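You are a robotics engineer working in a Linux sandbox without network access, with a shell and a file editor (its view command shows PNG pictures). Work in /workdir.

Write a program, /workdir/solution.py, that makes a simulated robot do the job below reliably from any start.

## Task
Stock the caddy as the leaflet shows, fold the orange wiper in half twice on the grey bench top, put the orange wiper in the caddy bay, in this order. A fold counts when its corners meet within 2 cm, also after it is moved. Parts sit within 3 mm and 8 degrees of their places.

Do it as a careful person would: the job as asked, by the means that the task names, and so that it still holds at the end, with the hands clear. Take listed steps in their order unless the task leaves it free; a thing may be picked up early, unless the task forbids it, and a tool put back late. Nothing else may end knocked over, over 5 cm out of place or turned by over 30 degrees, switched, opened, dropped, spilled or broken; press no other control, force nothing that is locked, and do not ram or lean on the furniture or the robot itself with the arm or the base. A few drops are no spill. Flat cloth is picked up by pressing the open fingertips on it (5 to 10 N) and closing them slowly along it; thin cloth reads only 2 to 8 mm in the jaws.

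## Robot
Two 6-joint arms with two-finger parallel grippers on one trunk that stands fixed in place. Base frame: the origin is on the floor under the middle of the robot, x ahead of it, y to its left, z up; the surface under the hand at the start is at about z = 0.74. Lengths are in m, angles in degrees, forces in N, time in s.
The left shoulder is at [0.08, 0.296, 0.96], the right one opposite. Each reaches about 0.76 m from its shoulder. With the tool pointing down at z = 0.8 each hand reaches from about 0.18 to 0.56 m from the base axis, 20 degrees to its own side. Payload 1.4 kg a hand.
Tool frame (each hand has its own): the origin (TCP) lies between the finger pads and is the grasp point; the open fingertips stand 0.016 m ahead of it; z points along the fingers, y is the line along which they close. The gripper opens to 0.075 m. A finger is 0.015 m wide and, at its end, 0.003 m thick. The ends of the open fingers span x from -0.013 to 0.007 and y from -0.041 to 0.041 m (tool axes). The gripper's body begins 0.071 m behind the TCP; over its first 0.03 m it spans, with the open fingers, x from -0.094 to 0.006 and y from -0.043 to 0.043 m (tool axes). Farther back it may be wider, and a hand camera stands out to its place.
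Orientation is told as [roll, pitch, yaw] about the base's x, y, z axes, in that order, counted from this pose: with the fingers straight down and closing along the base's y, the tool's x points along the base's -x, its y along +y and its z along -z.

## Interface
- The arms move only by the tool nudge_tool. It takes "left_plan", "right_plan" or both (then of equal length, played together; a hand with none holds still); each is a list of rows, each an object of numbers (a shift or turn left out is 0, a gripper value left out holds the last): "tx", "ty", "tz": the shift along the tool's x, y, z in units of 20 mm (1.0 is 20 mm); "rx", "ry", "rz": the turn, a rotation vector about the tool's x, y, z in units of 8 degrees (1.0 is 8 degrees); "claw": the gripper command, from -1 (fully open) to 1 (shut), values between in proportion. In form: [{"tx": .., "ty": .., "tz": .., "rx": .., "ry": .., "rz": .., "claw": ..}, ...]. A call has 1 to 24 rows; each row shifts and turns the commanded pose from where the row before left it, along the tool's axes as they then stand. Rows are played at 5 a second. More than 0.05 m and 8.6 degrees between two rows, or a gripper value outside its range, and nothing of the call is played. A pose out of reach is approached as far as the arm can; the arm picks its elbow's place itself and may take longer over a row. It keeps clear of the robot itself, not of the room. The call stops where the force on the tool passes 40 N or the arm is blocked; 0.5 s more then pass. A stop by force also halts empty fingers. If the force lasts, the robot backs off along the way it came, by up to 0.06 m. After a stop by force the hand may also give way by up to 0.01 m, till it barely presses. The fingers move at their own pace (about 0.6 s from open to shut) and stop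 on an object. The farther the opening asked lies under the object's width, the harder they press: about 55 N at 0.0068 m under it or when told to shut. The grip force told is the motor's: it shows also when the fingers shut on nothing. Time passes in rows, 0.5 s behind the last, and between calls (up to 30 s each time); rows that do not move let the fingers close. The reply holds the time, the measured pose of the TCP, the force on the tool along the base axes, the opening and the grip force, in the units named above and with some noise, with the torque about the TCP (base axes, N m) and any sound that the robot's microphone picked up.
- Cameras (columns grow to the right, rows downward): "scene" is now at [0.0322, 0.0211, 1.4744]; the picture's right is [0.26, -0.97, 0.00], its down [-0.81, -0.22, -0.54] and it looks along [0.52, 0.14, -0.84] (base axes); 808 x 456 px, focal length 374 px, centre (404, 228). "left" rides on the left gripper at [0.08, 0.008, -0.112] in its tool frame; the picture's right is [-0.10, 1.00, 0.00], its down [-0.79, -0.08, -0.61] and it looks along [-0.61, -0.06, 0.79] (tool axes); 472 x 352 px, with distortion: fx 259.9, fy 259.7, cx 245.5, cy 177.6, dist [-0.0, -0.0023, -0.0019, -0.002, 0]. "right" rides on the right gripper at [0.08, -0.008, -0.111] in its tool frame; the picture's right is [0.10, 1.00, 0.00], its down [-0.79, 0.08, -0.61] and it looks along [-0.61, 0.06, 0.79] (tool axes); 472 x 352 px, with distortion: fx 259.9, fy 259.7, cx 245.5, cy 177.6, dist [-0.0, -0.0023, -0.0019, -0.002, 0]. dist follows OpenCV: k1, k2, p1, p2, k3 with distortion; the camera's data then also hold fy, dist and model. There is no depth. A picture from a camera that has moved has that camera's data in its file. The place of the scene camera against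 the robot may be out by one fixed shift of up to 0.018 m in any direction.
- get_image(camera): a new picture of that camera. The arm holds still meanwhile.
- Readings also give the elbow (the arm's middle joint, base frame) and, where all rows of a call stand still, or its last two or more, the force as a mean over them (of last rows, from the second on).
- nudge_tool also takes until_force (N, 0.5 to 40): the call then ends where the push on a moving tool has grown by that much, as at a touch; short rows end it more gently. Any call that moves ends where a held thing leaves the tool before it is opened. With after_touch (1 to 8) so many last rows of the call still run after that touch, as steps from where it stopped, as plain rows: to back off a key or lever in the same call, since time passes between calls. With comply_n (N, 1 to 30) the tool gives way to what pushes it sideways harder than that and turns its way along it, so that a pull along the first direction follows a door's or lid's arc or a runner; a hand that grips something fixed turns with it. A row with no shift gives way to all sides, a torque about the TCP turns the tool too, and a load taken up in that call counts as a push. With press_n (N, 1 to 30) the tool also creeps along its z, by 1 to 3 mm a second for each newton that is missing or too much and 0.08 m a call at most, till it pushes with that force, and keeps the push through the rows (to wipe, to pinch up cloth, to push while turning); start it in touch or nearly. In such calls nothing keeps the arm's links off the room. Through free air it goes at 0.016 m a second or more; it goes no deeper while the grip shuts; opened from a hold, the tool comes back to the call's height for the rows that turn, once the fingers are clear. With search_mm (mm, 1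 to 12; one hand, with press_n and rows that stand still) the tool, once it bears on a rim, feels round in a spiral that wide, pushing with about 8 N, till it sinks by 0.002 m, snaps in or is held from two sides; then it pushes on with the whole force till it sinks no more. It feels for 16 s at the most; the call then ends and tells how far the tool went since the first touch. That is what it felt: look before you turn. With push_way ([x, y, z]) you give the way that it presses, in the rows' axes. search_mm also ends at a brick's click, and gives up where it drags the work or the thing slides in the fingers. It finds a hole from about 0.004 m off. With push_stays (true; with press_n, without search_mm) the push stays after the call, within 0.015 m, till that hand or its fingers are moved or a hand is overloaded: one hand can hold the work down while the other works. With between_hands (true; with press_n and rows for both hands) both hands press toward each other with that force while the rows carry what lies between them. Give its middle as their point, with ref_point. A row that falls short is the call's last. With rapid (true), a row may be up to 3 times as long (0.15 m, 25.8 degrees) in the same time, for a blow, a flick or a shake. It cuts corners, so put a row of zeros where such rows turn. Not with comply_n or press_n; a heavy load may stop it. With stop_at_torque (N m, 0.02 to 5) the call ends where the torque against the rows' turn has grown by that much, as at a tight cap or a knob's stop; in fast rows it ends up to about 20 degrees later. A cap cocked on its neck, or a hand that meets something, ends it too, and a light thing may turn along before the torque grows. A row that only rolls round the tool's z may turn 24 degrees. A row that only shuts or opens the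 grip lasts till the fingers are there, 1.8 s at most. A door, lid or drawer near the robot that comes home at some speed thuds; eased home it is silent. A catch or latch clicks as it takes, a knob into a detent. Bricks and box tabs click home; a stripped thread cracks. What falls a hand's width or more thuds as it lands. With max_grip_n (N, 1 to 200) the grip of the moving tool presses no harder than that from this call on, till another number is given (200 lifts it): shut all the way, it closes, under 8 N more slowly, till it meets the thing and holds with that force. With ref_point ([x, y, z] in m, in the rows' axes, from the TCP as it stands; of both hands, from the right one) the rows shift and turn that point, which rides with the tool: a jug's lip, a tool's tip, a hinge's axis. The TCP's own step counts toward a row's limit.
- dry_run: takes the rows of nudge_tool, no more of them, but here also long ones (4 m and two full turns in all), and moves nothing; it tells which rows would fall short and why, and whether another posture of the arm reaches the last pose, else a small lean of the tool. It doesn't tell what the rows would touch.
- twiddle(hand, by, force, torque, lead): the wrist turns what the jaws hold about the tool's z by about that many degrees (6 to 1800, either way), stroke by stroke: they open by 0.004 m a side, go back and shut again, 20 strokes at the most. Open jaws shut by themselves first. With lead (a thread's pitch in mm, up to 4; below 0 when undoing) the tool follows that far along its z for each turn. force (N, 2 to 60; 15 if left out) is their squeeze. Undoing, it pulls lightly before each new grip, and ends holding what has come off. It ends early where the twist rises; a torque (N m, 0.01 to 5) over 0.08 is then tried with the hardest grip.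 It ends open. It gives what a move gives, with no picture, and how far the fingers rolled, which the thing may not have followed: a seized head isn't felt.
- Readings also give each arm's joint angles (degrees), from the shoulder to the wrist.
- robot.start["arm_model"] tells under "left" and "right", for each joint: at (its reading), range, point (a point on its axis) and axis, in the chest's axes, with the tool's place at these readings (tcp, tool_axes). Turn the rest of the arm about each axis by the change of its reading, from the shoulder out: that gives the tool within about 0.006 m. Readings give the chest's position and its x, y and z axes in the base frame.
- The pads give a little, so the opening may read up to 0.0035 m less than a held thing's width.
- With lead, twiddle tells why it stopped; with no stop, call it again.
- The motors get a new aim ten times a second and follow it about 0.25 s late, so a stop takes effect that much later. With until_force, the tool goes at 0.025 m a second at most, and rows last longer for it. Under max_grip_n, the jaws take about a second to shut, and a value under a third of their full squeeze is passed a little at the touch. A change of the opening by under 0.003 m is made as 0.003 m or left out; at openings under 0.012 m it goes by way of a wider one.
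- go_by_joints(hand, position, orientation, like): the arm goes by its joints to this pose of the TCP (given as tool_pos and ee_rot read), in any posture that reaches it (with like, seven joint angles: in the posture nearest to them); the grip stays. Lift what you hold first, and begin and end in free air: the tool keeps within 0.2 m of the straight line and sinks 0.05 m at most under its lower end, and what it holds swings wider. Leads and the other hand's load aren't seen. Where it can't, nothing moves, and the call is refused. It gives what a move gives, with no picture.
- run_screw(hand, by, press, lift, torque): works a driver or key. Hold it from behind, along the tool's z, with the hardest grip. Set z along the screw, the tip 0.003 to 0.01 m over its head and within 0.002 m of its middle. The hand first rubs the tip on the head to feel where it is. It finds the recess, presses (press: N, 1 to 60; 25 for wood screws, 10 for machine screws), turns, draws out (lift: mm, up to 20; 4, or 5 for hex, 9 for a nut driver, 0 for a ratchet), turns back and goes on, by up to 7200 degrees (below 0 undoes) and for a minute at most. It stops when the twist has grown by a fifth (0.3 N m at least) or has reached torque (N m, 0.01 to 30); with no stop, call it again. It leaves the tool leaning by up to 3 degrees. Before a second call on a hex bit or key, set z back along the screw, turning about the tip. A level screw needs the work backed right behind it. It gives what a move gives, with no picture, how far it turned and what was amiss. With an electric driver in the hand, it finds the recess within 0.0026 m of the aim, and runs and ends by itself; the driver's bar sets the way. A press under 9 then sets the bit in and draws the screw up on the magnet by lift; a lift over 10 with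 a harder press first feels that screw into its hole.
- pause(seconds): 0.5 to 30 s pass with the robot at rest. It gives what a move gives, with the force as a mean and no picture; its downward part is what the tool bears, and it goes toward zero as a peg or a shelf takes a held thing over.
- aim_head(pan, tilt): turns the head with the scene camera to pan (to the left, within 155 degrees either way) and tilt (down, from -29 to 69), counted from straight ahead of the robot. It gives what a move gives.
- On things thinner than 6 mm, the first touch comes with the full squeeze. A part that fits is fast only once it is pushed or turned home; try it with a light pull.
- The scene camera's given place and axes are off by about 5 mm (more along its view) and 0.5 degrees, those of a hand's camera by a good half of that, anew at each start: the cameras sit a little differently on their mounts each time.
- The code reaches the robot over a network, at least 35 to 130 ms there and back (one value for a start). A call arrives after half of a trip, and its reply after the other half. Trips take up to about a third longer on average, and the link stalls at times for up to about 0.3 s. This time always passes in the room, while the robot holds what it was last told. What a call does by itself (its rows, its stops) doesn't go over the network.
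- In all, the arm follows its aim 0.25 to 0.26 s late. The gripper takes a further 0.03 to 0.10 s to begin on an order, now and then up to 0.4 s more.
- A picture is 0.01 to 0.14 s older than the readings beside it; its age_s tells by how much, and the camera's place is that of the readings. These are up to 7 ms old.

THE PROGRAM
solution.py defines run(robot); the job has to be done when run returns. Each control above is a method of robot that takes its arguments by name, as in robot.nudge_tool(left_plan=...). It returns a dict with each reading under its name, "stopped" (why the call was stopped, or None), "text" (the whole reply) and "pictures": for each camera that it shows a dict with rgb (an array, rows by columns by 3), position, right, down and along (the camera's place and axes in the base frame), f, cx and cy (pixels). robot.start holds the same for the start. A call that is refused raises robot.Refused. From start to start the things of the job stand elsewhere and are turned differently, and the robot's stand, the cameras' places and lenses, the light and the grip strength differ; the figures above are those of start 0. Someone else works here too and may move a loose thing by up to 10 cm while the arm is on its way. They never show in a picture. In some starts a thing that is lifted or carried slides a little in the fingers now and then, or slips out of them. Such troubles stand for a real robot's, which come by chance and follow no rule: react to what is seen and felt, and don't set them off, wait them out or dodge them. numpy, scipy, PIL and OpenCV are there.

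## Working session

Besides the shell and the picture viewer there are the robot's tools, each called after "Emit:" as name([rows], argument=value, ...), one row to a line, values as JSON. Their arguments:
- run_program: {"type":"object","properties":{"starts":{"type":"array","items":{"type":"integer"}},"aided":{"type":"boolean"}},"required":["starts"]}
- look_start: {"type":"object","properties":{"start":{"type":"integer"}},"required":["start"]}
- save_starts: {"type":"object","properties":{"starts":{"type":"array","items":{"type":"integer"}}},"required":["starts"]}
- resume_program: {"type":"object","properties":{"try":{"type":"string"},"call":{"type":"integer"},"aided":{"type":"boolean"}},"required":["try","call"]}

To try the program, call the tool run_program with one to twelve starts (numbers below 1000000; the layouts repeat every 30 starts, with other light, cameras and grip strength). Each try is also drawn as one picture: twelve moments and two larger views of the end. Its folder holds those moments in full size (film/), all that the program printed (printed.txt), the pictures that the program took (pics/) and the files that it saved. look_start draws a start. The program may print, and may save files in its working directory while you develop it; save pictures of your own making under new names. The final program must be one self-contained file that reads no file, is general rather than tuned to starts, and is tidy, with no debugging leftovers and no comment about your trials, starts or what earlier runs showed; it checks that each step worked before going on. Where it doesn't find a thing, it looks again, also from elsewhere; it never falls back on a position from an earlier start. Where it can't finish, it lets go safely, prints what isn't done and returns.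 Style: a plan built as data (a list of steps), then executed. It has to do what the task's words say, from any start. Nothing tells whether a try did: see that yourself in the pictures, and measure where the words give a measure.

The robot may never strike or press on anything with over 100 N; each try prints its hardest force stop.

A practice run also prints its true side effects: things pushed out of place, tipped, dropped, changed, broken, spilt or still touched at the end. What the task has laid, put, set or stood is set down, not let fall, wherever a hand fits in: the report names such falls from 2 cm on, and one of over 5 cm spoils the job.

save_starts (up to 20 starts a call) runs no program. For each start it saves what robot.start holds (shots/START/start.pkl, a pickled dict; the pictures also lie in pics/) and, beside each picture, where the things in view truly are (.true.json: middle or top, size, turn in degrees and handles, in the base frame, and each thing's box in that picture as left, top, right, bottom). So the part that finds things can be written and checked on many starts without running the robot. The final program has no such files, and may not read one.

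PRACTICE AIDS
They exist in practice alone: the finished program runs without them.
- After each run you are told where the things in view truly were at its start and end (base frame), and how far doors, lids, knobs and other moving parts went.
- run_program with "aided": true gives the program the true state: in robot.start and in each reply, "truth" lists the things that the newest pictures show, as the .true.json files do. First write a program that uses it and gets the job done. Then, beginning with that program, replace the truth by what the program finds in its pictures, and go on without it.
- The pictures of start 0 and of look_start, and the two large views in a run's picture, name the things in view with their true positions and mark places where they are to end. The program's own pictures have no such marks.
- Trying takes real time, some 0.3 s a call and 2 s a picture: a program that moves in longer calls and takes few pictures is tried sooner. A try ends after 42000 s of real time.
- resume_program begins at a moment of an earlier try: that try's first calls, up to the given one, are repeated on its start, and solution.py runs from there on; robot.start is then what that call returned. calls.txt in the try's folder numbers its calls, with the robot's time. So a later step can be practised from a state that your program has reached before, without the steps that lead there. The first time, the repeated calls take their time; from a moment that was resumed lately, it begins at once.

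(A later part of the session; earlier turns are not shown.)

View /workdir/view/v.png

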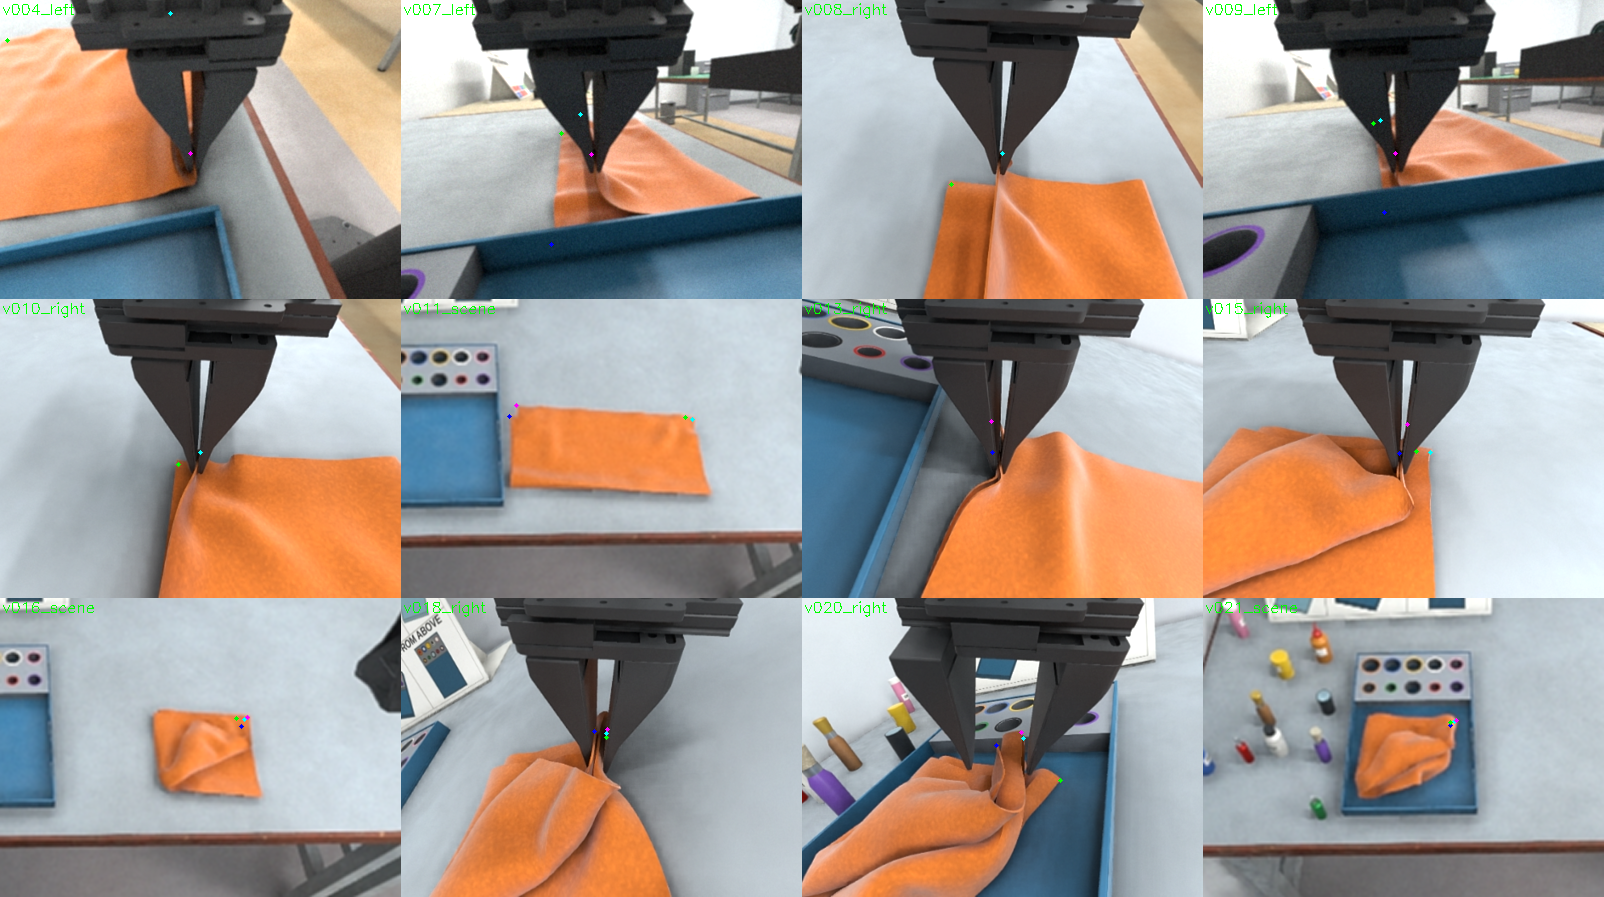

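```bash
cd /workdir/dev; python3 - <<'E'
p='src/66_folding.py'; s=open(p).read()
a=s.index('def edge_offset'); b=s.index('def gather_end')
s=s[:a]+'''def corner_offsets(outline, hem, corner, depth):
    """How far inward of a hem's expected corner its edge and, for a depth, its side show; None for what is hidden."""
    offsets = (outline.points[outline.sure] - hem.corners[corner]) @ np.c_[hem.inward, SIDE[corner] * hem.along]
    found = [None, None]
    for axis, (first, last) in enumerate(((0.02, 0.075), (0.006, depth))):
        run = offsets[:, 1 - axis] - (found[0] or 0)
        near = (np.abs(offsets[:, axis]) < 0.025) & (run > first) & (run < last)
        if near.sum() > 10:
            found[axis] = np.median(offsets[near, axis])
    dbg('edge off', corner, found)  #dbg
    return found


def gather_edge(rig, room, hem, holds, corners):
    """Take holds near corners of an edge, where a look from close by shows it."""
    hover_over(rig, room, holds, 0.04)
    for hand, corner in corners.items():
        across, along = corner_offsets(Outline(rig.look(hand), holds[hand].pinch.place), hem, corner, 0.045)
        if across is None:
            raise Trouble("the wiper is not where it was")
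        holds = {**holds, hand: holds[hand].moved(pose_of(across * hem.inward + (along or 0) * SIDE[corner] * hem.along))}
    return close_on(rig, holds)


'''+s[b:]
a=s.index('    lead_wiper(rig, room, {hand: track[:-2]'); b=s.index('    rig.settle({hand: at_tip(track[-1]')
s=s[:a]+'''    lead_wiper(rig, room, {hand: track[:-3] for hand, track in tracks.items()}, axes, step=0.02, rest=2)
    asides = []
    for hand, corner in corners.items():
        across, along = corner_offsets(Outline(rig.look(hand), aims[hand]), goal, corner, 0.03)
        tracks[hand] += (across or 0) * goal.inward
        asides += [] if along is None else [SIDE[corner] * along]
    tracks = {hand: track + np.mean(asides or 0) * goal.along for hand, track in tracks.items()}
    lead_wiper(rig, room, {hand: track[-3:] for hand, track in tracks.items()}, {hand: rig.arms[hand].pose[:3, :3] for hand in aims}, step=0.02)
'''+s[b:]
s=s.replace("TAUT, SHORT = 0.002, 0.013","TAUT, SHORT = 0.002, 0.024").replace("{1: 0.006, 2: 0.045, 4: 0.045}","{1: 0.006, 2: 0.068, 4: 0.045}").replace("(-1, 0.021 * (plies == 1))","(-1, 0.015 * (plies == 1))")
s=s.replace("(0.82, 0.043), (0.91, 0.034)","(0.78, 0.046), (0.9, 0.036)")
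open(p,'w').write(s)
E
./B.sh c50t.py '1,3' 10 empty.py
```

```text
(no output)
```

Emit:
resume_program(try="114_start10", call=131, aided=true)

```text
start 10: the program ran to its end; ended at 261 s after 7 calls; force stops 0; side effects: none; picture: runs/117_start10/film.png
truly, at the start (base frame, m): oil bottle middle [0.657, 0.218, 0.784], turned -141.0 degrees; spirit bottle middle [0.432, 0.379, 0.778], turned 60.0 degrees; grease pot middle [0.621, 0.282, 0.764], turned 175.0 degrees; polish bottle middle [0.462, 0.266, 0.774], turned -141.0 degrees; brass brush middle [0.516, 0.292, 0.781], turned -58.0 degrees; go gauge middle [0.35, 0.187, 0.773], turned -100.0 degrees; loupe middle [0.541, 0.198, 0.761], turned 136.0 degrees; no-go gauge middle [0.447, 0.313, 0.773], turned -69.0 degrees; bristle brush middle [0.448, 0.192, 0.781], turned -62.0 degrees; orange wiper middle [0.545, -0.233, 0.762], its own corners [[0.55, -0.249, 0.741], [0.5, -0.331, 0.749], [0.569, -0.22, 0.741], [0.552, -0.126, 0.741]], 21% lying open; grey bench top top [0.648, -0.16, 0.74], turned -90.0 degrees; caddy bay top [0.448, 0.055, 0.744], turned -90.0 degrees; care caddy middle [0.498, 0.055, 0.752], turned -90.0 degrees
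truly, at the end (base frame, m): oil bottle middle [0.657, 0.218, 0.784], turned -141.0 degrees; spirit bottle middle [0.432, 0.379, 0.778], turned 60.0 degrees; grease pot middle [0.621, 0.282, 0.764], turned 175.0 degrees; polish bottle middle [0.462, 0.266, 0.774], turned -141.0 degrees; swab tube middle [0.716, 0.376, 0.78], turned 49.0 degrees; brass brush middle [0.516, 0.292, 0.781], turned -58.0 degrees; go gauge middle [0.35, 0.187, 0.773], turned -100.0 degrees; loupe middle [0.541, 0.198, 0.761], turned 136.0 degrees; no-go gauge middle [0.447, 0.313, 0.773], turned -69.0 degrees; bristle brush middle [0.448, 0.192, 0.781], turned -62.0 degrees; orange wiper middle [0.464, -0.22, 0.742], its own corners [[0.618, -0.081, 0.741], [0.6, -0.377, 0.741], [0.304, -0.344, 0.741], [0.326, -0.071, 0.748]], 98% lying open; grey bench top top [0.648, -0.16, 0.74], turned -90.0 degrees; caddy bay top [0.448, 0.055, 0.744], turned -90.0 degrees
```

```bash
cd /workdir/dev; ./L.sh 1 '# back|wiper (closed|back|down|hang|# )|strip|aims|closed \[0|misfit|edge off|# .*fold1 err'; python3 full.py 4 0.7 117:11,13,14,15,16,18,20,-1
```

```text
== 117_start10
c2 wiper # start [[0.618, -0.081, 0.741], [0.6, -0.377, 0.741], [0.304, -0.344, 0.741], [0.326, -0.071, 0.748]] 0.98 0.755 
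c2 # start fold1 err [0.2965 0.274 ] all 0.4108
c4 edge off left [None, (-0.0033724571893102434)]
c4 TROUBLE fold1 the wiper is not where it was
c7 wiper # fold1 [[0.618, -0.081, 0.741], [0.6, -0.377, 0.741], [0.304, -0.344, 0.741], [0.326, -0.071, 0.748]] 0.98 0.755 
c7 # fold1 fold1 err [0.2965 0.274 ] all 0.4108
c7 strip errors (along, out) [([0.618, -0.081], [-4.0, -297.0, 0.0]), ([0.326, -0.071], [2.0, -274.0, 7.0])]
c7 RESULT fold1 False
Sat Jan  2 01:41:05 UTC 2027
```

View /workdir/view/v.png

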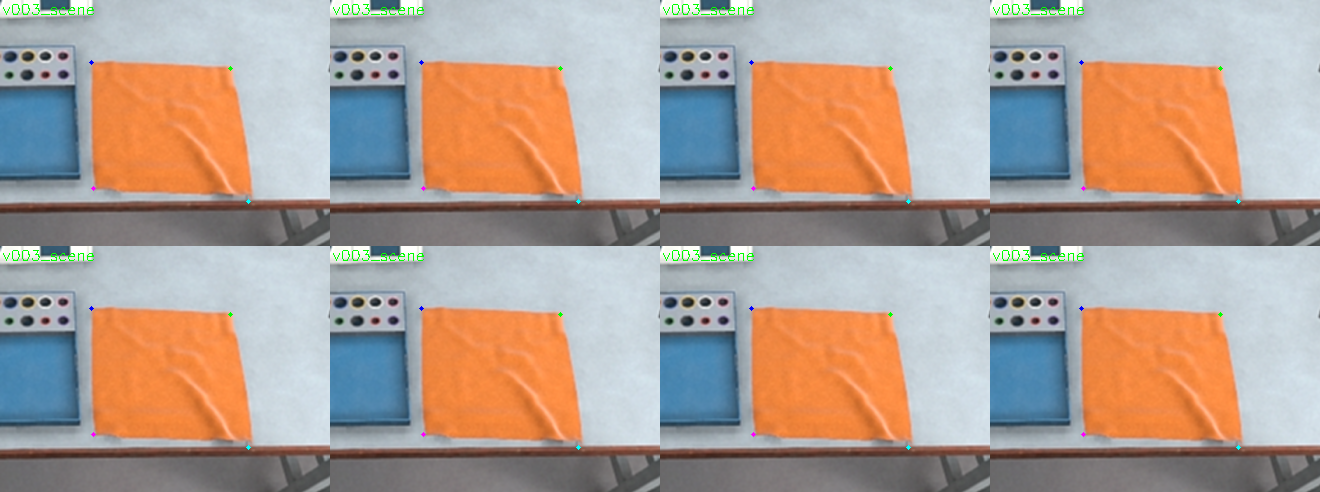

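```bash
cd /workdir/dev; python3 - <<'E'
p='src/66_folding.py'; s=open(p).read()
s=s.replace("for axis, (first, last) in enumerate(((0.02, 0.075), (0.006, depth))):","for axis, last in enumerate((0.075, depth)):").replace("(run > first)","(run > 0.006)")
open(p,'w').write(s)
E
./B.sh c50t.py '1,3' 10 empty.py
```

```text
(no output)
```

Emit:
resume_program(try="114_start10", call=131, aided=true)

```text
start 10: the program ran to its end; ended at 285 s after 28 calls; force stops 0; side effects: none; picture: runs/118_start10/film.png
truly, at the start (base frame, m): oil bottle middle [0.657, 0.218, 0.784], turned -141.0 degrees; spirit bottle middle [0.432, 0.379, 0.778], turned 60.0 degrees; grease pot middle [0.621, 0.282, 0.764], turned 175.0 degrees; polish bottle middle [0.462, 0.266, 0.774], turned -141.0 degrees; brass brush middle [0.516, 0.292, 0.781], turned -58.0 degrees; go gauge middle [0.35, 0.187, 0.773], turned -100.0 degrees; loupe middle [0.541, 0.198, 0.761], turned 136.0 degrees; no-go gauge middle [0.447, 0.313, 0.773], turned -69.0 degrees; bristle brush middle [0.448, 0.192, 0.781], turned -62.0 degrees; orange wiper middle [0.545, -0.233, 0.762], its own corners [[0.55, -0.249, 0.741], [0.5, -0.331, 0.749], [0.569, -0.22, 0.741], [0.552, -0.126, 0.741]], 21% lying open; grey bench top top [0.648, -0.16, 0.74], turned -90.0 degrees; caddy bay top [0.448, 0.055, 0.744], turned -90.0 degrees; care caddy middle [0.498, 0.055, 0.752], turned -90.0 degrees
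truly, at the end (base frame, m): oil bottle middle [0.657, 0.218, 0.784], turned -141.0 degrees; spirit bottle middle [0.432, 0.379, 0.778], turned 60.0 degrees; grease pot middle [0.621, 0.282, 0.764], turned 175.0 degrees; polish bottle middle [0.462, 0.266, 0.774], turned -141.0 degrees; swab tube middle [0.716, 0.376, 0.78], turned 49.0 degrees; brass brush middle [0.516, 0.292, 0.781], turned -58.0 degrees; go gauge middle [0.35, 0.187, 0.773], turned -100.0 degrees; loupe middle [0.541, 0.198, 0.761], turned 136.0 degrees; no-go gauge middle [0.447, 0.313, 0.773], turned -69.0 degrees; bristle brush middle [0.448, 0.192, 0.781], turned -62.0 degrees; orange wiper middle [0.437, -0.204, 0.743], its own corners [[0.514, -0.064, 0.741], [0.504, -0.356, 0.742], [0.487, -0.349, 0.746], [0.511, -0.061, 0.746]], 52% lying open; grey bench top top [0.648, -0.16, 0.74], turned -90.0 degrees; caddy bay top [0.448, 0.055, 0.744], turned -90.0 degrees
```

```bash
cd /workdir/dev; ./L.sh 1 '# back|wiper (closed|back|down|hang|# )|strip|aims|closed \[0|misfit|edge off|# .*fold1 err' | sed -E 's/([0-9]\.[0-9]{4})[0-9]+/\1/g'; python3 full.py 4 0.7 118:11,13,14,15,16,18,20,-1
```

```text
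== 118_start10
c2 wiper # start [[0.618, -0.081, 0.741], [0.6, -0.377, 0.741], [0.304, -0.344, 0.741], [0.326, -0.071, 0.748]] 0.98 0.755 
c2 # start fold1 err [0.2965 0.274 ] all 0.4108
c4 edge off left [(-0.0068), (-0.0040)]
c5 edge off right [(-0.0062), (0.0005)]
c11 wiper closed [[0.618, -0.08, 0.741], [0.6, -0.377, 0.741], [0.349, -0.354, 0.741], [0.352, -0.088, 0.762]] 0.93 0.762 
c12 closed [0.0018, 0.0018]
c14 # back {'left': ([ 0.5079, -0.3732, 0.742 ]), 'right': ([ 0.5212, -0.0795, 0.742 ])} {'left': ([ 0.2661, -0.0728, 0.8325]), 'right': ([ 0.2526, -0.3318, 0.8337])}
c14 wiper back [[0.509, -0.063, 0.741], [0.504, -0.355, 0.741], [0.252, -0.347, 0.831], [0.269, -0.078, 0.851]] 0.88 0.851 
c16 edge off right [(0.0114), (-0.0122)]
c17 edge off left [(0.0039), (0.0165)]
c19 aims {'left': ([ 0.486 , -0.0732, 0.75 ]), 'right': ([ 0.4818, -0.331 , 0.75 ])} {'left': ([ 0.4821, -0.0706, 0.7478]), 'right': ([ 0.4839, -0.331 , 0.7512])}
c21 wiper down [[0.514, -0.064, 0.741], [0.504, -0.355, 0.742], [0.482, -0.346, 0.748], [0.481, -0.065, 0.766]] 0.51 0.766 
c25 wiper # fold1 [[0.514, -0.064, 0.741], [0.504, -0.356, 0.742], [0.487, -0.349, 0.746], [0.511, -0.061, 0.746]] 0.52 0.755 
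c25 # fold1 fold1 err [0.0066 0.0188] all 0.2951
c25 strip errors (along, out) [([0.514, -0.064], [-3.0, 3.0, -5.0]), ([0.504, -0.356], [-6.0, 17.0, -4.0])]
c25 misfit [0.1449 0.2944 0.1452 0.3019] 0.0034 -0.0032 0.0015
c25 RESULT fold1 True
c25 TROUBLE fold2 the hands cannot take the wiper where it lies
c28 wiper # fold2 [[0.514, -0.064, 0.741], [0.504, -0.356, 0.742], [0.487, -0.349, 0.746], [0.511, -0.061, 0.746]] 0.52 0.755 
c28 # fold2 fold1 err [0.0066 0.0188] all 0.2951
c28 misfit [0.1449 0.2946 0.1452 0.3018] 0.0035 -0.0035 0.0016
c28 RESULT fold2 False
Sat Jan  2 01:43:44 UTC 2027
```

View /workdir/view/v.png

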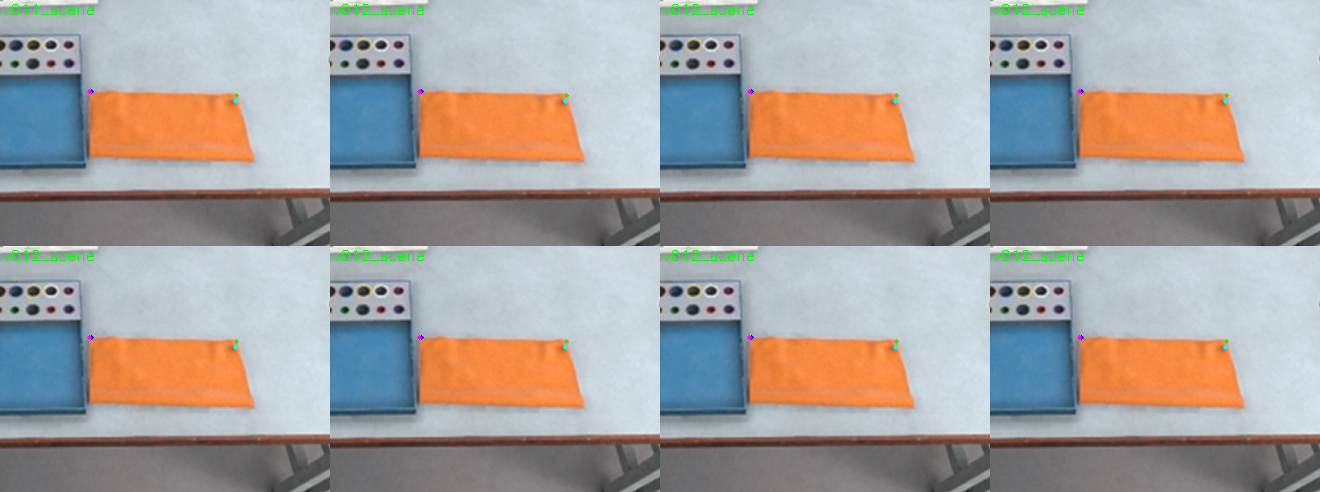

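```bash
cd /workdir/dev; python3 - <<'E'
p='src/66_folding.py'; s=open(p).read()
a=s.index('    far = smooth_hem(outline, 0, 0.07, 0.014)\n    back'); b=s.index("    rig.look('scene'); dbg('# back'")
s=s[:a]+'''    far = smooth_hem(outline, 0, 0.07, 0.014)
    aside = max(far.corners["right"][1] - working_corner(room)[1] + 0.012, 0) * -far.along
    back = near.middle + (near.middle[0] - 0.255) * far.inward + aside + 0.09 * UP
    lead_wiper(rig, room, {hand: line(tip + 0.03 * UP, back - reaches[hand] * far.along, 4) for hand, tip in tips(rig).items()}, axes)
    drag = max((np.mean(list(tips(rig).values()), 0) - far.middle) @ far.inward - 0.252, 0)
    far = Hem({corner: point + drag * far.inward + aside for corner, point in far.corners.items()})
'''+s[b:]
open(p,'w').write(s)
E
sed -i 's/cloth_loop(rig,room,0,520)/cloth_loop(rig,room,0,760)/' c49.py; python3 build.py c49.py; python3 - <<'E'
from rooms import *
v=load_view('../runs/118_start10/v001_scene.pkl'); o=Outline(v); room=room_of(10,True); far=smooth_hem(o,0,0.07,0.014)
print(far, max(far.corners["right"][1] - working_corner(room)[1] + 0.012, 0) * -far.along)
E
```

```text
hem 0 [0.002 0.003 0.004 0.004] 1.0
Hem(corners={'left': array([ 0.6038, -0.3775,  0.742 ]), 'right': array([ 0.6171, -0.0839,  0.742 ])}) [-0.0006 -0.0131 -0.    ]
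```

Emit:
run_program(starts=[25,10,22,5,6,15,0,1,2,3,4,7], aided=true)

```text
start 25: the program ran to its end; ended at 947 s after 473 calls; force stops 0; side effects: none; picture: runs/119_start25/film.png
truly, at the start (base frame, m): oil bottle middle [0.507, 0.265, 0.784], turned -85.0 degrees; spirit bottle middle [0.41, 0.229, 0.778], turned -69.0 degrees; grease pot middle [0.462, 0.385, 0.764], turned 4.0 degrees; polish bottle middle [0.58, 0.252, 0.774], turned -128.0 degrees; swab tube middle [0.555, 0.142, 0.78], turned 46.0 degrees; brass brush middle [0.453, 0.217, 0.781], turned -90.0 degrees; go gauge middle [0.301, 0.254, 0.773], turned -85.0 degrees; loupe middle [0.197, 0.29, 0.761], turned 62.0 degrees; no-go gauge middle [0.254, 0.328, 0.773], turned -67.0 degrees; bristle brush middle [0.225, 0.215, 0.781], turned -93.0 degrees; orange wiper middle [0.373, -0.197, 0.763], its own corners [[0.375, -0.222, 0.741], [0.304, -0.263, 0.741], [0.411, -0.177, 0.748], [0.425, -0.092, 0.741]], 23% lying open; grey bench top top [0.498, -0.16, 0.74], turned -90.0 degrees; caddy bay top [0.298, 0.055, 0.744], turned -90.0 degrees; care caddy middle [0.348, 0.055, 0.752], turned -90.0 degrees; leaflet middle [0.707, -0.02, 0.873], turned -88.0 degrees
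truly, at the end (base frame, m): oil bottle middle [0.507, 0.265, 0.784], turned -85.0 degrees; spirit bottle middle [0.41, 0.229, 0.778], turned -69.0 degrees; grease pot middle [0.462, 0.385, 0.764], turned 4.0 degrees; polish bottle middle [0.58, 0.252, 0.774], turned -128.0 degrees; swab tube middle [0.555, 0.142, 0.78], turned 46.0 degrees; brass brush middle [0.453, 0.217, 0.781], turned -90.0 degrees; go gauge middle [0.301, 0.254, 0.773], turned -85.0 degrees; loupe middle [0.197, 0.29, 0.761], turned 62.0 degrees; no-go gauge middle [0.254, 0.328, 0.773], turned -67.0 degrees; bristle brush middle [0.225, 0.215, 0.781], turned -93.0 degrees; orange wiper middle [0.503, -0.191, 0.749], its own corners [[0.423, -0.31, 0.741], [0.382, -0.093, 0.75], [0.542, -0.106, 0.777], [0.527, -0.274, 0.751]], 63% lying open; grey bench top top [0.498, -0.16, 0.74], turned -90.0 degrees; caddy bay top [0.298, 0.055, 0.744], turned -90.0 degrees

start 10: the program ran to its end; ended at 857 s after 431 calls; force stops 0; side effects: none; picture: runs/119_start10/film.png
truly, at the start (base frame, m): oil bottle middle [0.657, 0.218, 0.784], turned -141.0 degrees; spirit bottle middle [0.432, 0.379, 0.778], turned 60.0 degrees; grease pot middle [0.621, 0.282, 0.764], turned 175.0 degrees; polish bottle middle [0.462, 0.266, 0.774], turned -141.0 degrees; brass brush middle [0.516, 0.292, 0.781], turned -58.0 degrees; go gauge middle [0.35, 0.187, 0.773], turned -100.0 degrees; loupe middle [0.541, 0.198, 0.761], turned 136.0 degrees; no-go gauge middle [0.447, 0.313, 0.773], turned -69.0 degrees; bristle brush middle [0.448, 0.192, 0.781], turned -62.0 degrees; orange wiper middle [0.545, -0.233, 0.762], its own corners [[0.55, -0.249, 0.741], [0.5, -0.331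, 0.749], [0.569, -0.22, 0.741], [0.552, -0.126, 0.741]], 21% lying open; grey bench top top [0.648, -0.16, 0.74], turned -90.0 degrees; caddy bay top [0.448, 0.055, 0.744], turned -90.0 degrees; care caddy middle [0.498, 0.055, 0.752], turned -90.0 degrees
truly, at the end (base frame, m): oil bottle middle [0.657, 0.218, 0.784], turned -141.0 degrees; spirit bottle middle [0.432, 0.379, 0.778], turned 60.0 degrees; grease pot middle [0.621, 0.282, 0.764], turned 175.0 degrees; polish bottle middle [0.462, 0.266, 0.774], turned -141.0 degrees; swab tube middle [0.716, 0.376, 0.78], turned 49.0 degrees; brass brush middle [0.516, 0.292, 0.781], turned -58.0 degrees; go gauge middle [0.35, 0.187, 0.773], turned -100.0 degrees; loupe middle [0.541, 0.198, 0.761], turned 136.0 degrees; no-go gauge middle [0.447, 0.313, 0.773], turned -69.0 degrees; bristle brush middle [0.448, 0.192, 0.781], turned -62.0 degrees; orange wiper middle [0.576, -0.179, 0.748], its own corners [[0.484, -0.059, 0.749], [0.458, -0.294, 0.751], [0.558, -0.26, 0.745], [0.577, -0.079, 0.743]], 54% lying open; grey bench top top [0.648, -0.16, 0.74], turned -90.0 degrees; caddy bay top [0.448, 0.055, 0.744], turned -90.0 degrees

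start 22: the program ran to its end; ended at 957 s after 452 calls; force stops 0; side effects: none; picture: runs/119_start22/film.png
truly, at the start (base frame, m): oil bottle middle [0.51, 0.236, 0.784], turned -8.0 degrees; spirit bottle middle [0.483, 0.383, 0.778], turned -88.0 degrees; grease pot middle [0.6, 0.145, 0.764], turned -93.0 degrees; polish bottle middle [0.619, 0.246, 0.774], turned 14.0 degrees; swab tube middle [0.284, 0.372, 0.78], turned 147.0 degrees; brass brush middle [0.437, 0.232, 0.781], turned -111.0 degrees; go gauge middle [0.317, 0.189, 0.773], turned -103.0 degrees; loupe middle [0.303, 0.226, 0.761], turned 92.0 degrees; no-go gauge middle [0.312, 0.273, 0.773], turned -71.0 degrees; bristle brush middle [0.441, 0.19, 0.781], turned -72.0 degrees; orange wiper middle [0.458, -0.279, 0.765], its own corners [[0.468, -0.284, 0.741], [0.403, -0.355, 0.741], [0.501, -0.26, 0.76], [0.473, -0.17, 0.741]], 19% lying open; grey bench top top [0.548, -0.16, 0.74], turned -90.0 degrees; caddy bay top [0.348, 0.055, 0.744], turned -90.0 degrees; care caddy middle [0.398, 0.055, 0.752], turned -90.0 degrees
truly, at the end (base frame, m): oil bottle middle [0.51, 0.236, 0.784], turned -8.0 degrees; spirit bottle middle [0.483, 0.383, 0.778], turned -88.0 degrees; grease pot middle [0.6, 0.145, 0.764], turned -93.0 degrees; polish bottle middle [0.619, 0.246, 0.774], turned 14.0 degrees; swab tube middle [0.284, 0.372, 0.78], turned 147.0 degrees; brass brush middle [0.437, 0.232, 0.781], turned -111.0 degrees; go gauge middle [0.317, 0.189, 0.773], turned -103.0 degrees; loupe middle [0.303, 0.226, 0.761], turned 92.0 degrees; no-go gauge middle [0.312, 0.273, 0.773], turned -71.0 degrees; bristle brush middle [0.441, 0.19, 0.781], turned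 -72.0 degrees; orange wiper middle [0.373, -0.444, 0.752], its own corners [[0.363, -0.33, 0.746], [0.314, -0.306, 0.753], [0.426, -0.408, 0.767], [0.394, -0.494, 0.767]], 34% lying open; grey bench top top [0.548, -0.16, 0.74], turned -90.0 degrees; caddy bay top [0.348, 0.055, 0.744], turned -90.0 degrees

start 5: the program ran to its end; ended at 815 s after 404 calls; force stops 0; side effects: none; picture: runs/119_start5/film.png
truly, at the start (base frame, m): oil bottle middle [0.484, 0.358, 0.784], turned 125.0 degrees; spirit bottle middle [0.522, 0.534, 0.778], turned -100.0 degrees; grease pot middle [0.558, 0.401, 0.764], turned -142.0 degrees; polish bottle middle [0.389, 0.493, 0.774], turned 100.0 degrees; swab tube middle [0.729, 0.411, 0.78], turned -170.0 degrees; brass brush middle [0.505, 0.45, 0.781], turned -93.0 degrees; go gauge middle [0.408, 0.442, 0.773], turned -98.0 degrees; loupe middle [0.614, 0.388, 0.761], turned 88.0 degrees; no-go gauge middle [0.298, 0.451, 0.773], turned -85.0 degrees; bristle brush middle [0.367, 0.337, 0.781], turned -95.0 degrees; orange wiper middle [0.541, -0.046, 0.763], its own corners [[0.544, -0.053, 0.743], [0.485, -0.125, 0.741], [0.559, -0.022, 0.741], [0.564, 0.069, 0.741]], 24% lying open; caddy bay top [0.398, 0.205, 0.744], turned -90.0 degrees; care caddy middle [0.448, 0.205, 0.752], turned -90.0 degrees
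truly, at the end (base frame, m): oil bottle middle [0.484, 0.358, 0.784], turned 125.0 degrees; spirit bottle middle [0.522, 0.534, 0.778], turned -100.0 degrees; grease pot middle [0.558, 0.401, 0.764], turned -142.0 degrees; polish bottle middle [0.389, 0.493, 0.774], turned 100.0 degrees; swab tube middle [0.729, 0.411, 0.78], turned -170.0 degrees; brass brush middle [0.505, 0.45, 0.781], turned -93.0 degrees; go gauge middle [0.408, 0.442, 0.773], turned -98.0 degrees; loupe middle [0.614, 0.388, 0.761], turned 88.0 degrees; no-go gauge middle [0.298, 0.451, 0.773], turned -85.0 degrees; bristle brush middle [0.367, 0.337, 0.781], turned -95.0 degrees; orange wiper middle [0.432, -0.35, 0.757], its own corners [[0.372, -0.27, 0.752], [0.391, -0.437, 0.741], [0.374, -0.428, 0.762], [0.452, -0.22, 0.75]], 27% lying open; grey bench top top [0.598, -0.01, 0.74], turned -90.0 degrees; caddy bay top [0.398, 0.205, 0.744], turned -90.0 degrees

start 6: the program ran to its end; ended at 772 s after 372 calls; force stops 0; side effects: none; picture: runs/119_start6/film.png
truly, at the start (base frame, m): oil bottle middle [0.556, 0.306, 0.784], turned 54.0 degrees; spirit bottle middle [0.795, 0.426, 0.778], turned -130.0 degrees; grease pot middle [0.399, 0.462, 0.764], turned -112.0 degrees; polish bottle middle [0.328, 0.315, 0.774], turned -159.0 degrees; swab tube middle [0.443, 0.383, 0.78], turned 158.0 degrees; brass brush middle [0.502, 0.376, 0.781], turned -59.0 degrees; go gauge middle [0.495, 0.333, 0.773], turned -95.0 degrees; loupe middle [0.649, 0.418, 0.761], turned 76.0 degrees; no-go gauge middle [0.351, 0.364, 0.773], turned -58.0 degrees; bristle brush middle [0.405, 0.322, 0.781], turned -78.0 degrees; orange wiper middle [0.6, -0.101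, 0.763], its own corners [[0.59, -0.102, 0.742], [0.541, -0.19, 0.746], [0.63, -0.075, 0.759], [0.63, 0.018, 0.744]], 25% lying open; caddy bay top [0.448, 0.155, 0.744], turned -90.0 degrees; care caddy middle [0.498, 0.155, 0.752], turned -90.0 degrees
truly, at the end (base frame, m): oil bottle middle [0.556, 0.306, 0.784], turned 54.0 degrees; spirit bottle middle [0.795, 0.426, 0.778], turned -130.0 degrees; grease pot middle [0.399, 0.462, 0.764], turned -112.0 degrees; polish bottle middle [0.328, 0.315, 0.774], turned -159.0 degrees; swab tube middle [0.443, 0.383, 0.78], turned 158.0 degrees; brass brush middle [0.502, 0.376, 0.781], turned -59.0 degrees; go gauge middle [0.495, 0.333, 0.773], turned -95.0 degrees; loupe middle [0.649, 0.418, 0.761], turned 76.0 degrees; no-go gauge middle [0.351, 0.364, 0.773], turned -58.0 degrees; bristle brush middle [0.405, 0.322, 0.781], turned -78.0 degrees; orange wiper middle [0.529, -0.103, 0.747], its own corners [[0.62, -0.24, 0.741], [0.585, 0.008, 0.747], [0.396, 0.044, 0.741], [0.415, -0.234, 0.752]], 72% lying open; grey bench top top [0.648, -0.06, 0.74], turned -90.0 degrees; caddy bay top [0.448, 0.155, 0.744], turned -90.0 degrees

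start 15: the program ran to its end; ended at 998 s after 505 calls; force stops 0; side effects: none; picture: runs/119_start15/film.png
truly, at the start (base frame, m): oil bottle middle [0.523, 0.217, 0.784], turned 109.0 degrees; spirit bottle middle [0.594, 0.31, 0.778], turned -38.0 degrees; grease pot middle [0.623, 0.209, 0.764], turned -127.0 degrees; polish bottle middle [0.395, 0.28, 0.774], turned 78.0 degrees; swab tube middle [0.46, 0.299, 0.78], turned -11.0 degrees; brass brush middle [0.523, 0.279, 0.781], turned -75.0 degrees; go gauge middle [0.341, 0.217, 0.773], turned -99.0 degrees; loupe middle [0.345, 0.321, 0.761], turned -153.0 degrees; no-go gauge middle [0.343, 0.267, 0.773], turned -120.0 degrees; bristle brush middle [0.425, 0.228, 0.781], turned -87.0 degrees; orange wiper middle [0.539, -0.325, 0.765], its own corners [[0.526, -0.315, 0.741], [0.492, -0.413, 0.741], [0.579, -0.31, 0.741], [0.567, -0.213, 0.748]], 19% lying open; grey bench top top [0.598, -0.16, 0.74], turned -90.0 degrees; caddy bay top [0.398, 0.055, 0.744], turned -90.0 degrees; care caddy middle [0.448, 0.055, 0.752], turned -90.0 degrees
truly, at the end (base frame, m): oil bottle middle [0.523, 0.217, 0.784], turned 109.0 degrees; spirit bottle middle [0.594, 0.31, 0.778], turned -38.0 degrees; grease pot middle [0.623, 0.209, 0.764], turned -127.0 degrees; polish bottle middle [0.395, 0.28, 0.774], turned 78.0 degrees; swab tube middle [0.46, 0.299, 0.78], turned -11.0 degrees; brass brush middle [0.523, 0.279, 0.781], turned -75.0 degrees; go gauge middle [0.341, 0.217, 0.773], turned -99.0 degrees; loupe middle [0.345, 0.321, 0.761], turned -153.0 degrees; no-go gauge middle [0.343, 0.267, 0.773], turned -120.0 degrees; bristle brush middle [0.425, 0.228,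 0.781], turned -87.0 degrees; orange wiper middle [0.541, -0.226, 0.752], its own corners [[0.515, -0.293, 0.756], [0.519, -0.068, 0.752], [0.513, -0.271, 0.768], [0.407, -0.305, 0.754]], 31% lying open; grey bench top top [0.598, -0.16, 0.74], turned -90.0 degrees; caddy bay top [0.398, 0.055, 0.744], turned -90.0 degrees

start 0: the program ran to its end; ended at 530 s after 263 calls; force stops 0; side effects: none; picture: runs/119_start0/film.png
truly, at the start (base frame, m): spirit bottle middle [0.304, 0.44, 0.778], turned 89.0 degrees; grease pot middle [0.709, 0.355, 0.764], turned -65.0 degrees; polish bottle middle [0.298, 0.344, 0.774], turned 88.0 degrees; swab tube middle [0.407, 0.429, 0.78], turned 78.0 degrees; brass brush middle [0.587, 0.288, 0.781], turned -69.0 degrees; go gauge middle [0.465, 0.403, 0.773], turned -94.0 degrees; loupe middle [0.537, 0.34, 0.761], turned -34.0 degrees; no-go gauge middle [0.393, 0.343, 0.773], turned -64.0 degrees; bristle brush middle [0.352, 0.333, 0.781], turned -68.0 degrees; orange wiper middle [0.424, -0.151, 0.764], its own corners [[0.425, -0.152, 0.741], [0.429, -0.251, 0.747], [0.478, -0.137, 0.753], [0.371, -0.069, 0.741]], 18% lying open; grey bench top top [0.598, -0.06, 0.74], turned -90.0 degrees; caddy bay top [0.398, 0.155, 0.744], turned -90.0 degrees; care caddy middle [0.448, 0.155, 0.752], turned -90.0 degrees
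truly, at the end (base frame, m): oil bottle middle [0.612, 0.344, 0.784], turned -157.0 degrees; spirit bottle middle [0.304, 0.44, 0.778], turned 89.0 degrees; grease pot middle [0.709, 0.355, 0.764], turned -65.0 degrees; polish bottle middle [0.298, 0.344, 0.774], turned 88.0 degrees; swab tube middle [0.407, 0.429, 0.78], turned 78.0 degrees; brass brush middle [0.587, 0.288, 0.781], turned -69.0 degrees; go gauge middle [0.465, 0.403, 0.773], turned -94.0 degrees; loupe middle [0.537, 0.34, 0.761], turned -34.0 degrees; no-go gauge middle [0.393, 0.343, 0.773], turned -64.0 degrees; bristle brush middle [0.352, 0.333, 0.781], turned -68.0 degrees; orange wiper middle [0.51, -0.112, 0.75], its own corners [[0.572, -0.006, 0.744], [0.56, -0.181, 0.742], [0.41, -0.236, 0.741], [0.401, -0.001, 0.741]], 62% lying open; grey bench top top [0.598, -0.06, 0.74], turned -90.0 degrees; caddy bay top [0.398, 0.155, 0.744], turned -90.0 degrees

start 1: the program ran to its end; ended at 760 s after 370 calls; force stops 0; side effects: none; picture: runs/119_start1/film.png
truly, at the start (base frame, m): oil bottle middle [0.482, 0.333, 0.784], turned 59.0 degrees; grease pot middle [0.513, 0.272, 0.764], turned -103.0 degrees; polish bottle middle [0.621, 0.205, 0.774], turned 28.0 degrees; swab tube middle [0.294, 0.373, 0.78], turned 173.0 degrees; brass brush middle [0.423, 0.301, 0.781], turned -76.0 degrees; go gauge middle [0.285, 0.298, 0.773], turned -120.0 degrees; loupe middle [0.555, 0.34, 0.761], turned -21.0 degrees; no-go gauge middle [0.323, 0.33, 0.773], turned -71.0 degrees; bristle brush middle [0.371, 0.283, 0.781], turned -89.0 degrees; orange wiper middle [0.482, -0.222, 0.766], its own corners [[0.471, -0.211, 0.741], [0.436, -0.305, 0.741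], [0.522, -0.212, 0.741], [0.487, -0.108, 0.741]], 19% lying open; grey bench top top [0.548, -0.11, 0.74], turned -90.0 degrees; caddy bay top [0.348, 0.105, 0.744], turned -90.0 degrees; care caddy middle [0.398, 0.105, 0.752], turned -90.0 degrees
truly, at the end (base frame, m): oil bottle middle [0.482, 0.333, 0.784], turned 59.0 degrees; spirit bottle middle [0.641, 0.359, 0.778], turned -139.0 degrees; grease pot middle [0.513, 0.272, 0.764], turned -103.0 degrees; polish bottle middle [0.621, 0.205, 0.774], turned 28.0 degrees; swab tube middle [0.294, 0.373, 0.78], turned 173.0 degrees; brass brush middle [0.423, 0.301, 0.781], turned -76.0 degrees; go gauge middle [0.285, 0.298, 0.773], turned -120.0 degrees; loupe middle [0.555, 0.34, 0.761], turned -21.0 degrees; no-go gauge middle [0.323, 0.33, 0.773], turned -71.0 degrees; bristle brush middle [0.371, 0.283, 0.781], turned -89.0 degrees; orange wiper middle [0.502, -0.121, 0.748], its own corners [[0.555, -0.226, 0.745], [0.416, -0.264, 0.741], [0.365, 0.004, 0.76], [0.549, -0.016, 0.742]], 59% lying open; grey bench top top [0.548, -0.11, 0.74], turned -90.0 degrees; caddy bay top [0.348, 0.105, 0.744], turned -90.0 degrees

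start 2: the program ran to its end; ended at 1021 s after 524 calls; force stops 0; side effects: none; picture: runs/119_start2/film.png
truly, at the start (base frame, m): oil bottle middle [0.673, 0.097, 0.784], turned -25.0 degrees; spirit bottle middle [0.434, 0.396, 0.778], turned 99.0 degrees; grease pot middle [0.646, 0.214, 0.764], turned 51.0 degrees; polish bottle middle [0.497, 0.35, 0.774], turned -48.0 degrees; swab tube middle [0.575, 0.346, 0.78], turned -146.0 degrees; brass brush middle [0.493, 0.302, 0.781], turned -73.0 degrees; go gauge middle [0.363, 0.246, 0.773], turned -62.0 degrees; loupe middle [0.504, 0.241, 0.761], turned 89.0 degrees; no-go gauge middle [0.283, 0.22, 0.773], turned -106.0 degrees; bristle brush middle [0.436, 0.254, 0.781], turned -82.0 degrees; orange wiper middle [0.546, -0.233, 0.764], its own corners [[0.55, -0.258, 0.741], [0.528, -0.312, 0.744], [0.571, -0.208, 0.751], [0.534, -0.111, 0.741]], 25% lying open; grey bench top top [0.598, -0.16, 0.74], turned -90.0 degrees; caddy bay top [0.398, 0.055, 0.744], turned -90.0 degrees; care caddy middle [0.448, 0.055, 0.752], turned -90.0 degrees
truly, at the end (base frame, m): oil bottle middle [0.673, 0.097, 0.784], turned -25.0 degrees; spirit bottle middle [0.434, 0.396, 0.778], turned 99.0 degrees; grease pot middle [0.646, 0.214, 0.764], turned 51.0 degrees; polish bottle middle [0.497, 0.35, 0.774], turned -48.0 degrees; swab tube middle [0.575, 0.346, 0.78], turned -146.0 degrees; brass brush middle [0.493, 0.302, 0.781], turned -73.0 degrees; go gauge middle [0.363, 0.246, 0.773], turned -62.0 degrees; loupe middle [0.504, 0.241, 0.761], turned 89.0 degrees; no-go gauge middle [0.283, 0.22, 0.773], turned -106.0 degrees; bristle brush middle [0.436, 0.254, 0.781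], turned -82.0 degrees; orange wiper middle [0.539, -0.211, 0.75], its own corners [[0.572, -0.091, 0.747], [0.544, -0.245, 0.76], [0.434, -0.299, 0.77], [0.433, -0.141, 0.741]], 45% lying open; grey bench top top [0.598, -0.16, 0.74], turned -90.0 degrees; caddy bay top [0.398, 0.055, 0.744], turned -90.0 degrees

start 3: the program ran to its end; ended at 388 s after 206 calls; force stops 0; side effects: none; picture: runs/119_start3/film.png
truly, at the start (base frame, m): oil bottle middle [0.387, 0.395, 0.784], turned -43.0 degrees; spirit bottle middle [0.698, 0.391, 0.778], turned 142.0 degrees; grease pot middle [0.318, 0.297, 0.764], turned -92.0 degrees; polish bottle middle [0.565, 0.319, 0.774], turned 123.0 degrees; swab tube middle [0.467, 0.314, 0.78], turned 97.0 degrees; brass brush middle [0.62, 0.351, 0.781], turned -60.0 degrees; go gauge middle [0.36, 0.285, 0.773], turned -116.0 degrees; loupe middle [0.678, 0.327, 0.761], turned 93.0 degrees; no-go gauge middle [0.41, 0.291, 0.773], turned -69.0 degrees; bristle brush middle [0.571, 0.239, 0.781], turned -63.0 degrees; orange wiper middle [0.599, -0.229, 0.763], its own corners [[0.594, -0.241, 0.742], [0.592, -0.314, 0.741], [0.639, -0.219, 0.741], [0.57, -0.114, 0.741]], 22% lying open; grey bench top top [0.648, -0.11, 0.74], turned -90.0 degrees; caddy bay top [0.448, 0.105, 0.744], turned -90.0 degrees; care caddy middle [0.498, 0.105, 0.752], turned -90.0 degrees
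truly, at the end (base frame, m): oil bottle middle [0.387, 0.395, 0.784], turned -43.0 degrees; spirit bottle middle [0.698, 0.391, 0.778], turned 142.0 degrees; grease pot middle [0.318, 0.297, 0.764], turned -92.0 degrees; polish bottle middle [0.565, 0.319, 0.774], turned 123.0 degrees; swab tube middle [0.467, 0.314, 0.78], turned 97.0 degrees; brass brush middle [0.62, 0.351, 0.781], turned -60.0 degrees; go gauge middle [0.36, 0.285, 0.773], turned -116.0 degrees; loupe middle [0.678, 0.327, 0.761], turned 93.0 degrees; no-go gauge middle [0.41, 0.291, 0.773], turned -69.0 degrees; bristle brush middle [0.571, 0.239, 0.781], turned -63.0 degrees; orange wiper middle [0.45, 0.13, 0.757], its own corners [[0.518, 0.073, 0.745], [0.521, 0.123, 0.745], [0.494, 0.036, 0.752], [0.519, 0.044, 0.753]], 28% lying open; grey bench top top [0.648, -0.11, 0.74], turned -90.0 degrees; caddy bay top [0.448, 0.105, 0.744], turned -90.0 degrees

start 4: the program ran to its end; ended at 882 s after 447 calls; force stops 0; side effects: none; picture: runs/119_start4/film.png
truly, at the start (base frame, m): oil bottle middle [0.644, 0.328, 0.784], turned 156.0 degrees; spirit bottle middle [0.38, 0.391, 0.778], turned 57.0 degrees; grease pot middle [0.551, 0.257, 0.764], turned 90.0 degrees; polish bottle middle [0.31, 0.408, 0.774], turned 50.0 degrees; swab tube middle [0.603, 0.235, 0.78], turned -153.0 degrees; brass brush middle [0.478, 0.303, 0.781], turned -66.0 degrees; go gauge middle [0.411, 0.321, 0.773], turned -60.0 degrees; loupe middle [0.293, 0.254, 0.761], turned 95.0 degrees; no-go gauge middle [0.303, 0.348, 0.773], turned -78.0 degrees; bristle brush middle [0.462, 0.245, 0.781], turned -114.0 degrees; orange wiper middle [0.481, -0.258, 0.769], its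 own corners [[0.482, -0.264, 0.741], [0.432, -0.335, 0.745], [0.512, -0.3, 0.741], [0.541, -0.16, 0.742]], 18% lying open; grey bench top top [0.598, -0.11, 0.74], turned -90.0 degrees; caddy bay top [0.398, 0.105, 0.744], turned -90.0 degrees; care caddy middle [0.448, 0.105, 0.752], turned -90.0 degrees
truly, at the end (base frame, m): oil bottle middle [0.644, 0.328, 0.784], turned 156.0 degrees; spirit bottle middle [0.38, 0.391, 0.778], turned 57.0 degrees; grease pot middle [0.551, 0.257, 0.764], turned 90.0 degrees; polish bottle middle [0.31, 0.408, 0.774], turned 50.0 degrees; swab tube middle [0.603, 0.235, 0.78], turned -153.0 degrees; brass brush middle [0.478, 0.303, 0.781], turned -66.0 degrees; go gauge middle [0.411, 0.321, 0.773], turned -60.0 degrees; loupe middle [0.293, 0.254, 0.761], turned 95.0 degrees; no-go gauge middle [0.303, 0.348, 0.773], turned -78.0 degrees; bristle brush middle [0.462, 0.245, 0.781], turned -114.0 degrees; orange wiper middle [0.512, -0.185, 0.745], its own corners [[0.577, -0.04, 0.741], [0.352, -0.081, 0.741], [0.426, -0.345, 0.753], [0.542, -0.245, 0.742]], 76% lying open; grey bench top top [0.598, -0.11, 0.74], turned -90.0 degrees; caddy bay top [0.398, 0.105, 0.744], turned -90.0 degrees

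start 7: the program ran to its end; ended at 685 s after 335 calls; force stops 0; side effects: none; picture: runs/119_start7/film.png
truly, at the start (base frame, m): oil bottle middle [0.527, 0.409, 0.784], turned -39.0 degrees; spirit bottle middle [0.327, 0.471, 0.778], turned 145.0 degrees; grease pot middle [0.615, 0.465, 0.764], turned 28.0 degrees; polish bottle middle [0.488, 0.348, 0.774], turned -71.0 degrees; swab tube middle [0.668, 0.354, 0.78], turned -70.0 degrees; brass brush middle [0.418, 0.415, 0.781], turned -82.0 degrees; go gauge middle [0.352, 0.348, 0.773], turned -96.0 degrees; loupe middle [0.531, 0.511, 0.761], turned 18.0 degrees; no-go gauge middle [0.378, 0.454, 0.773], turned -55.0 degrees; bristle brush middle [0.398, 0.359, 0.781], turned -86.0 degrees; orange wiper middle [0.448, -0.138, 0.76], its own corners [[0.449, -0.149, 0.741], [0.394, -0.229, 0.745], [0.455, -0.099, 0.774], [0.455, -0.026, 0.741]], 23% lying open; grey bench top top [0.598, -0.01, 0.74], turned -90.0 degrees; caddy bay top [0.398, 0.205, 0.744], turned -90.0 degrees; care caddy middle [0.448, 0.205, 0.752], turned -90.0 degrees
truly, at the end (base frame, m): oil bottle middle [0.527, 0.409, 0.784], turned -39.0 degrees; spirit bottle middle [0.327, 0.471, 0.778], turned 145.0 degrees; grease pot middle [0.615, 0.465, 0.764], turned 28.0 degrees; polish bottle middle [0.488, 0.348, 0.774], turned -71.0 degrees; swab tube middle [0.668, 0.354, 0.78], turned -70.0 degrees; brass brush middle [0.418, 0.415, 0.781], turned -82.0 degrees; go gauge middle [0.352, 0.348, 0.773], turned -96.0 degrees; loupe middle [0.531, 0.511, 0.761], turned 18.0 degrees; no-go gauge middle [0.378, 0.454, 0.773], turned -55.0 degrees; bristle brush middle [0.398, 0.359, 0.781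], turned -86.0 degrees; orange wiper middle [0.502, -0.09, 0.753], its own corners [[0.567, 0.0, 0.742], [0.52, -0.078, 0.746], [0.404, -0.146, 0.752], [0.444, 0.01, 0.741]], 43% lying open; grey bench top top [0.598, -0.01, 0.74], turned -90.0 degrees; caddy bay top [0.398, 0.205, 0.744], turned -90.0 degrees
```

```bash
cd /workdir/dev; ./RR.sh 12
```

```text
119_start0: s- s- s- s- !id_not_catch_the_wiper s- s- s- t 530.2
119_start1: !id_not_catch_the_wiper s- !per_does_not_fall_open s- s- s- !id_not_catch_the_wiper s- !he_wiper_where_it_lies s- t 760.3
119_start10: !id_not_catch_the_wiper s- s- !per_does_not_fall_open s- s- t 857.2
119_start15: !per_does_not_fall_open s- !he_wiper_where_it_lies s- s- s- t 997.9
119_start2: s- s- s- s- !per_does_not_fall_open s- s- t 1021.4
119_start22: s- s- !id_not_catch_the_wiper s- s- !per_does_not_fall_open s- t 957.2
119_start25: s- !per_does_not_fall_open s- s- s- s- t 947.1
119_start3: s- s+c146 fold1(13/20)+c171 fold2(40)+c189 stow(91)- t 387.7
119_start4: s- !id_not_catch_the_wiper s- !id_not_catch_the_wiper s- s- s- !id_not_catch_the_wiper s- s- t 881.6
119_start5: s- s- !per_does_not_fall_open s- t 814.5
119_start6: s- s- s- s- s- s- t 771.8
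119_start7: !id_not_catch_the_wiper s- s- !_now_the_measured_one) s+c178 fold1(36/10)- s- s- s- s- t 684.5
```

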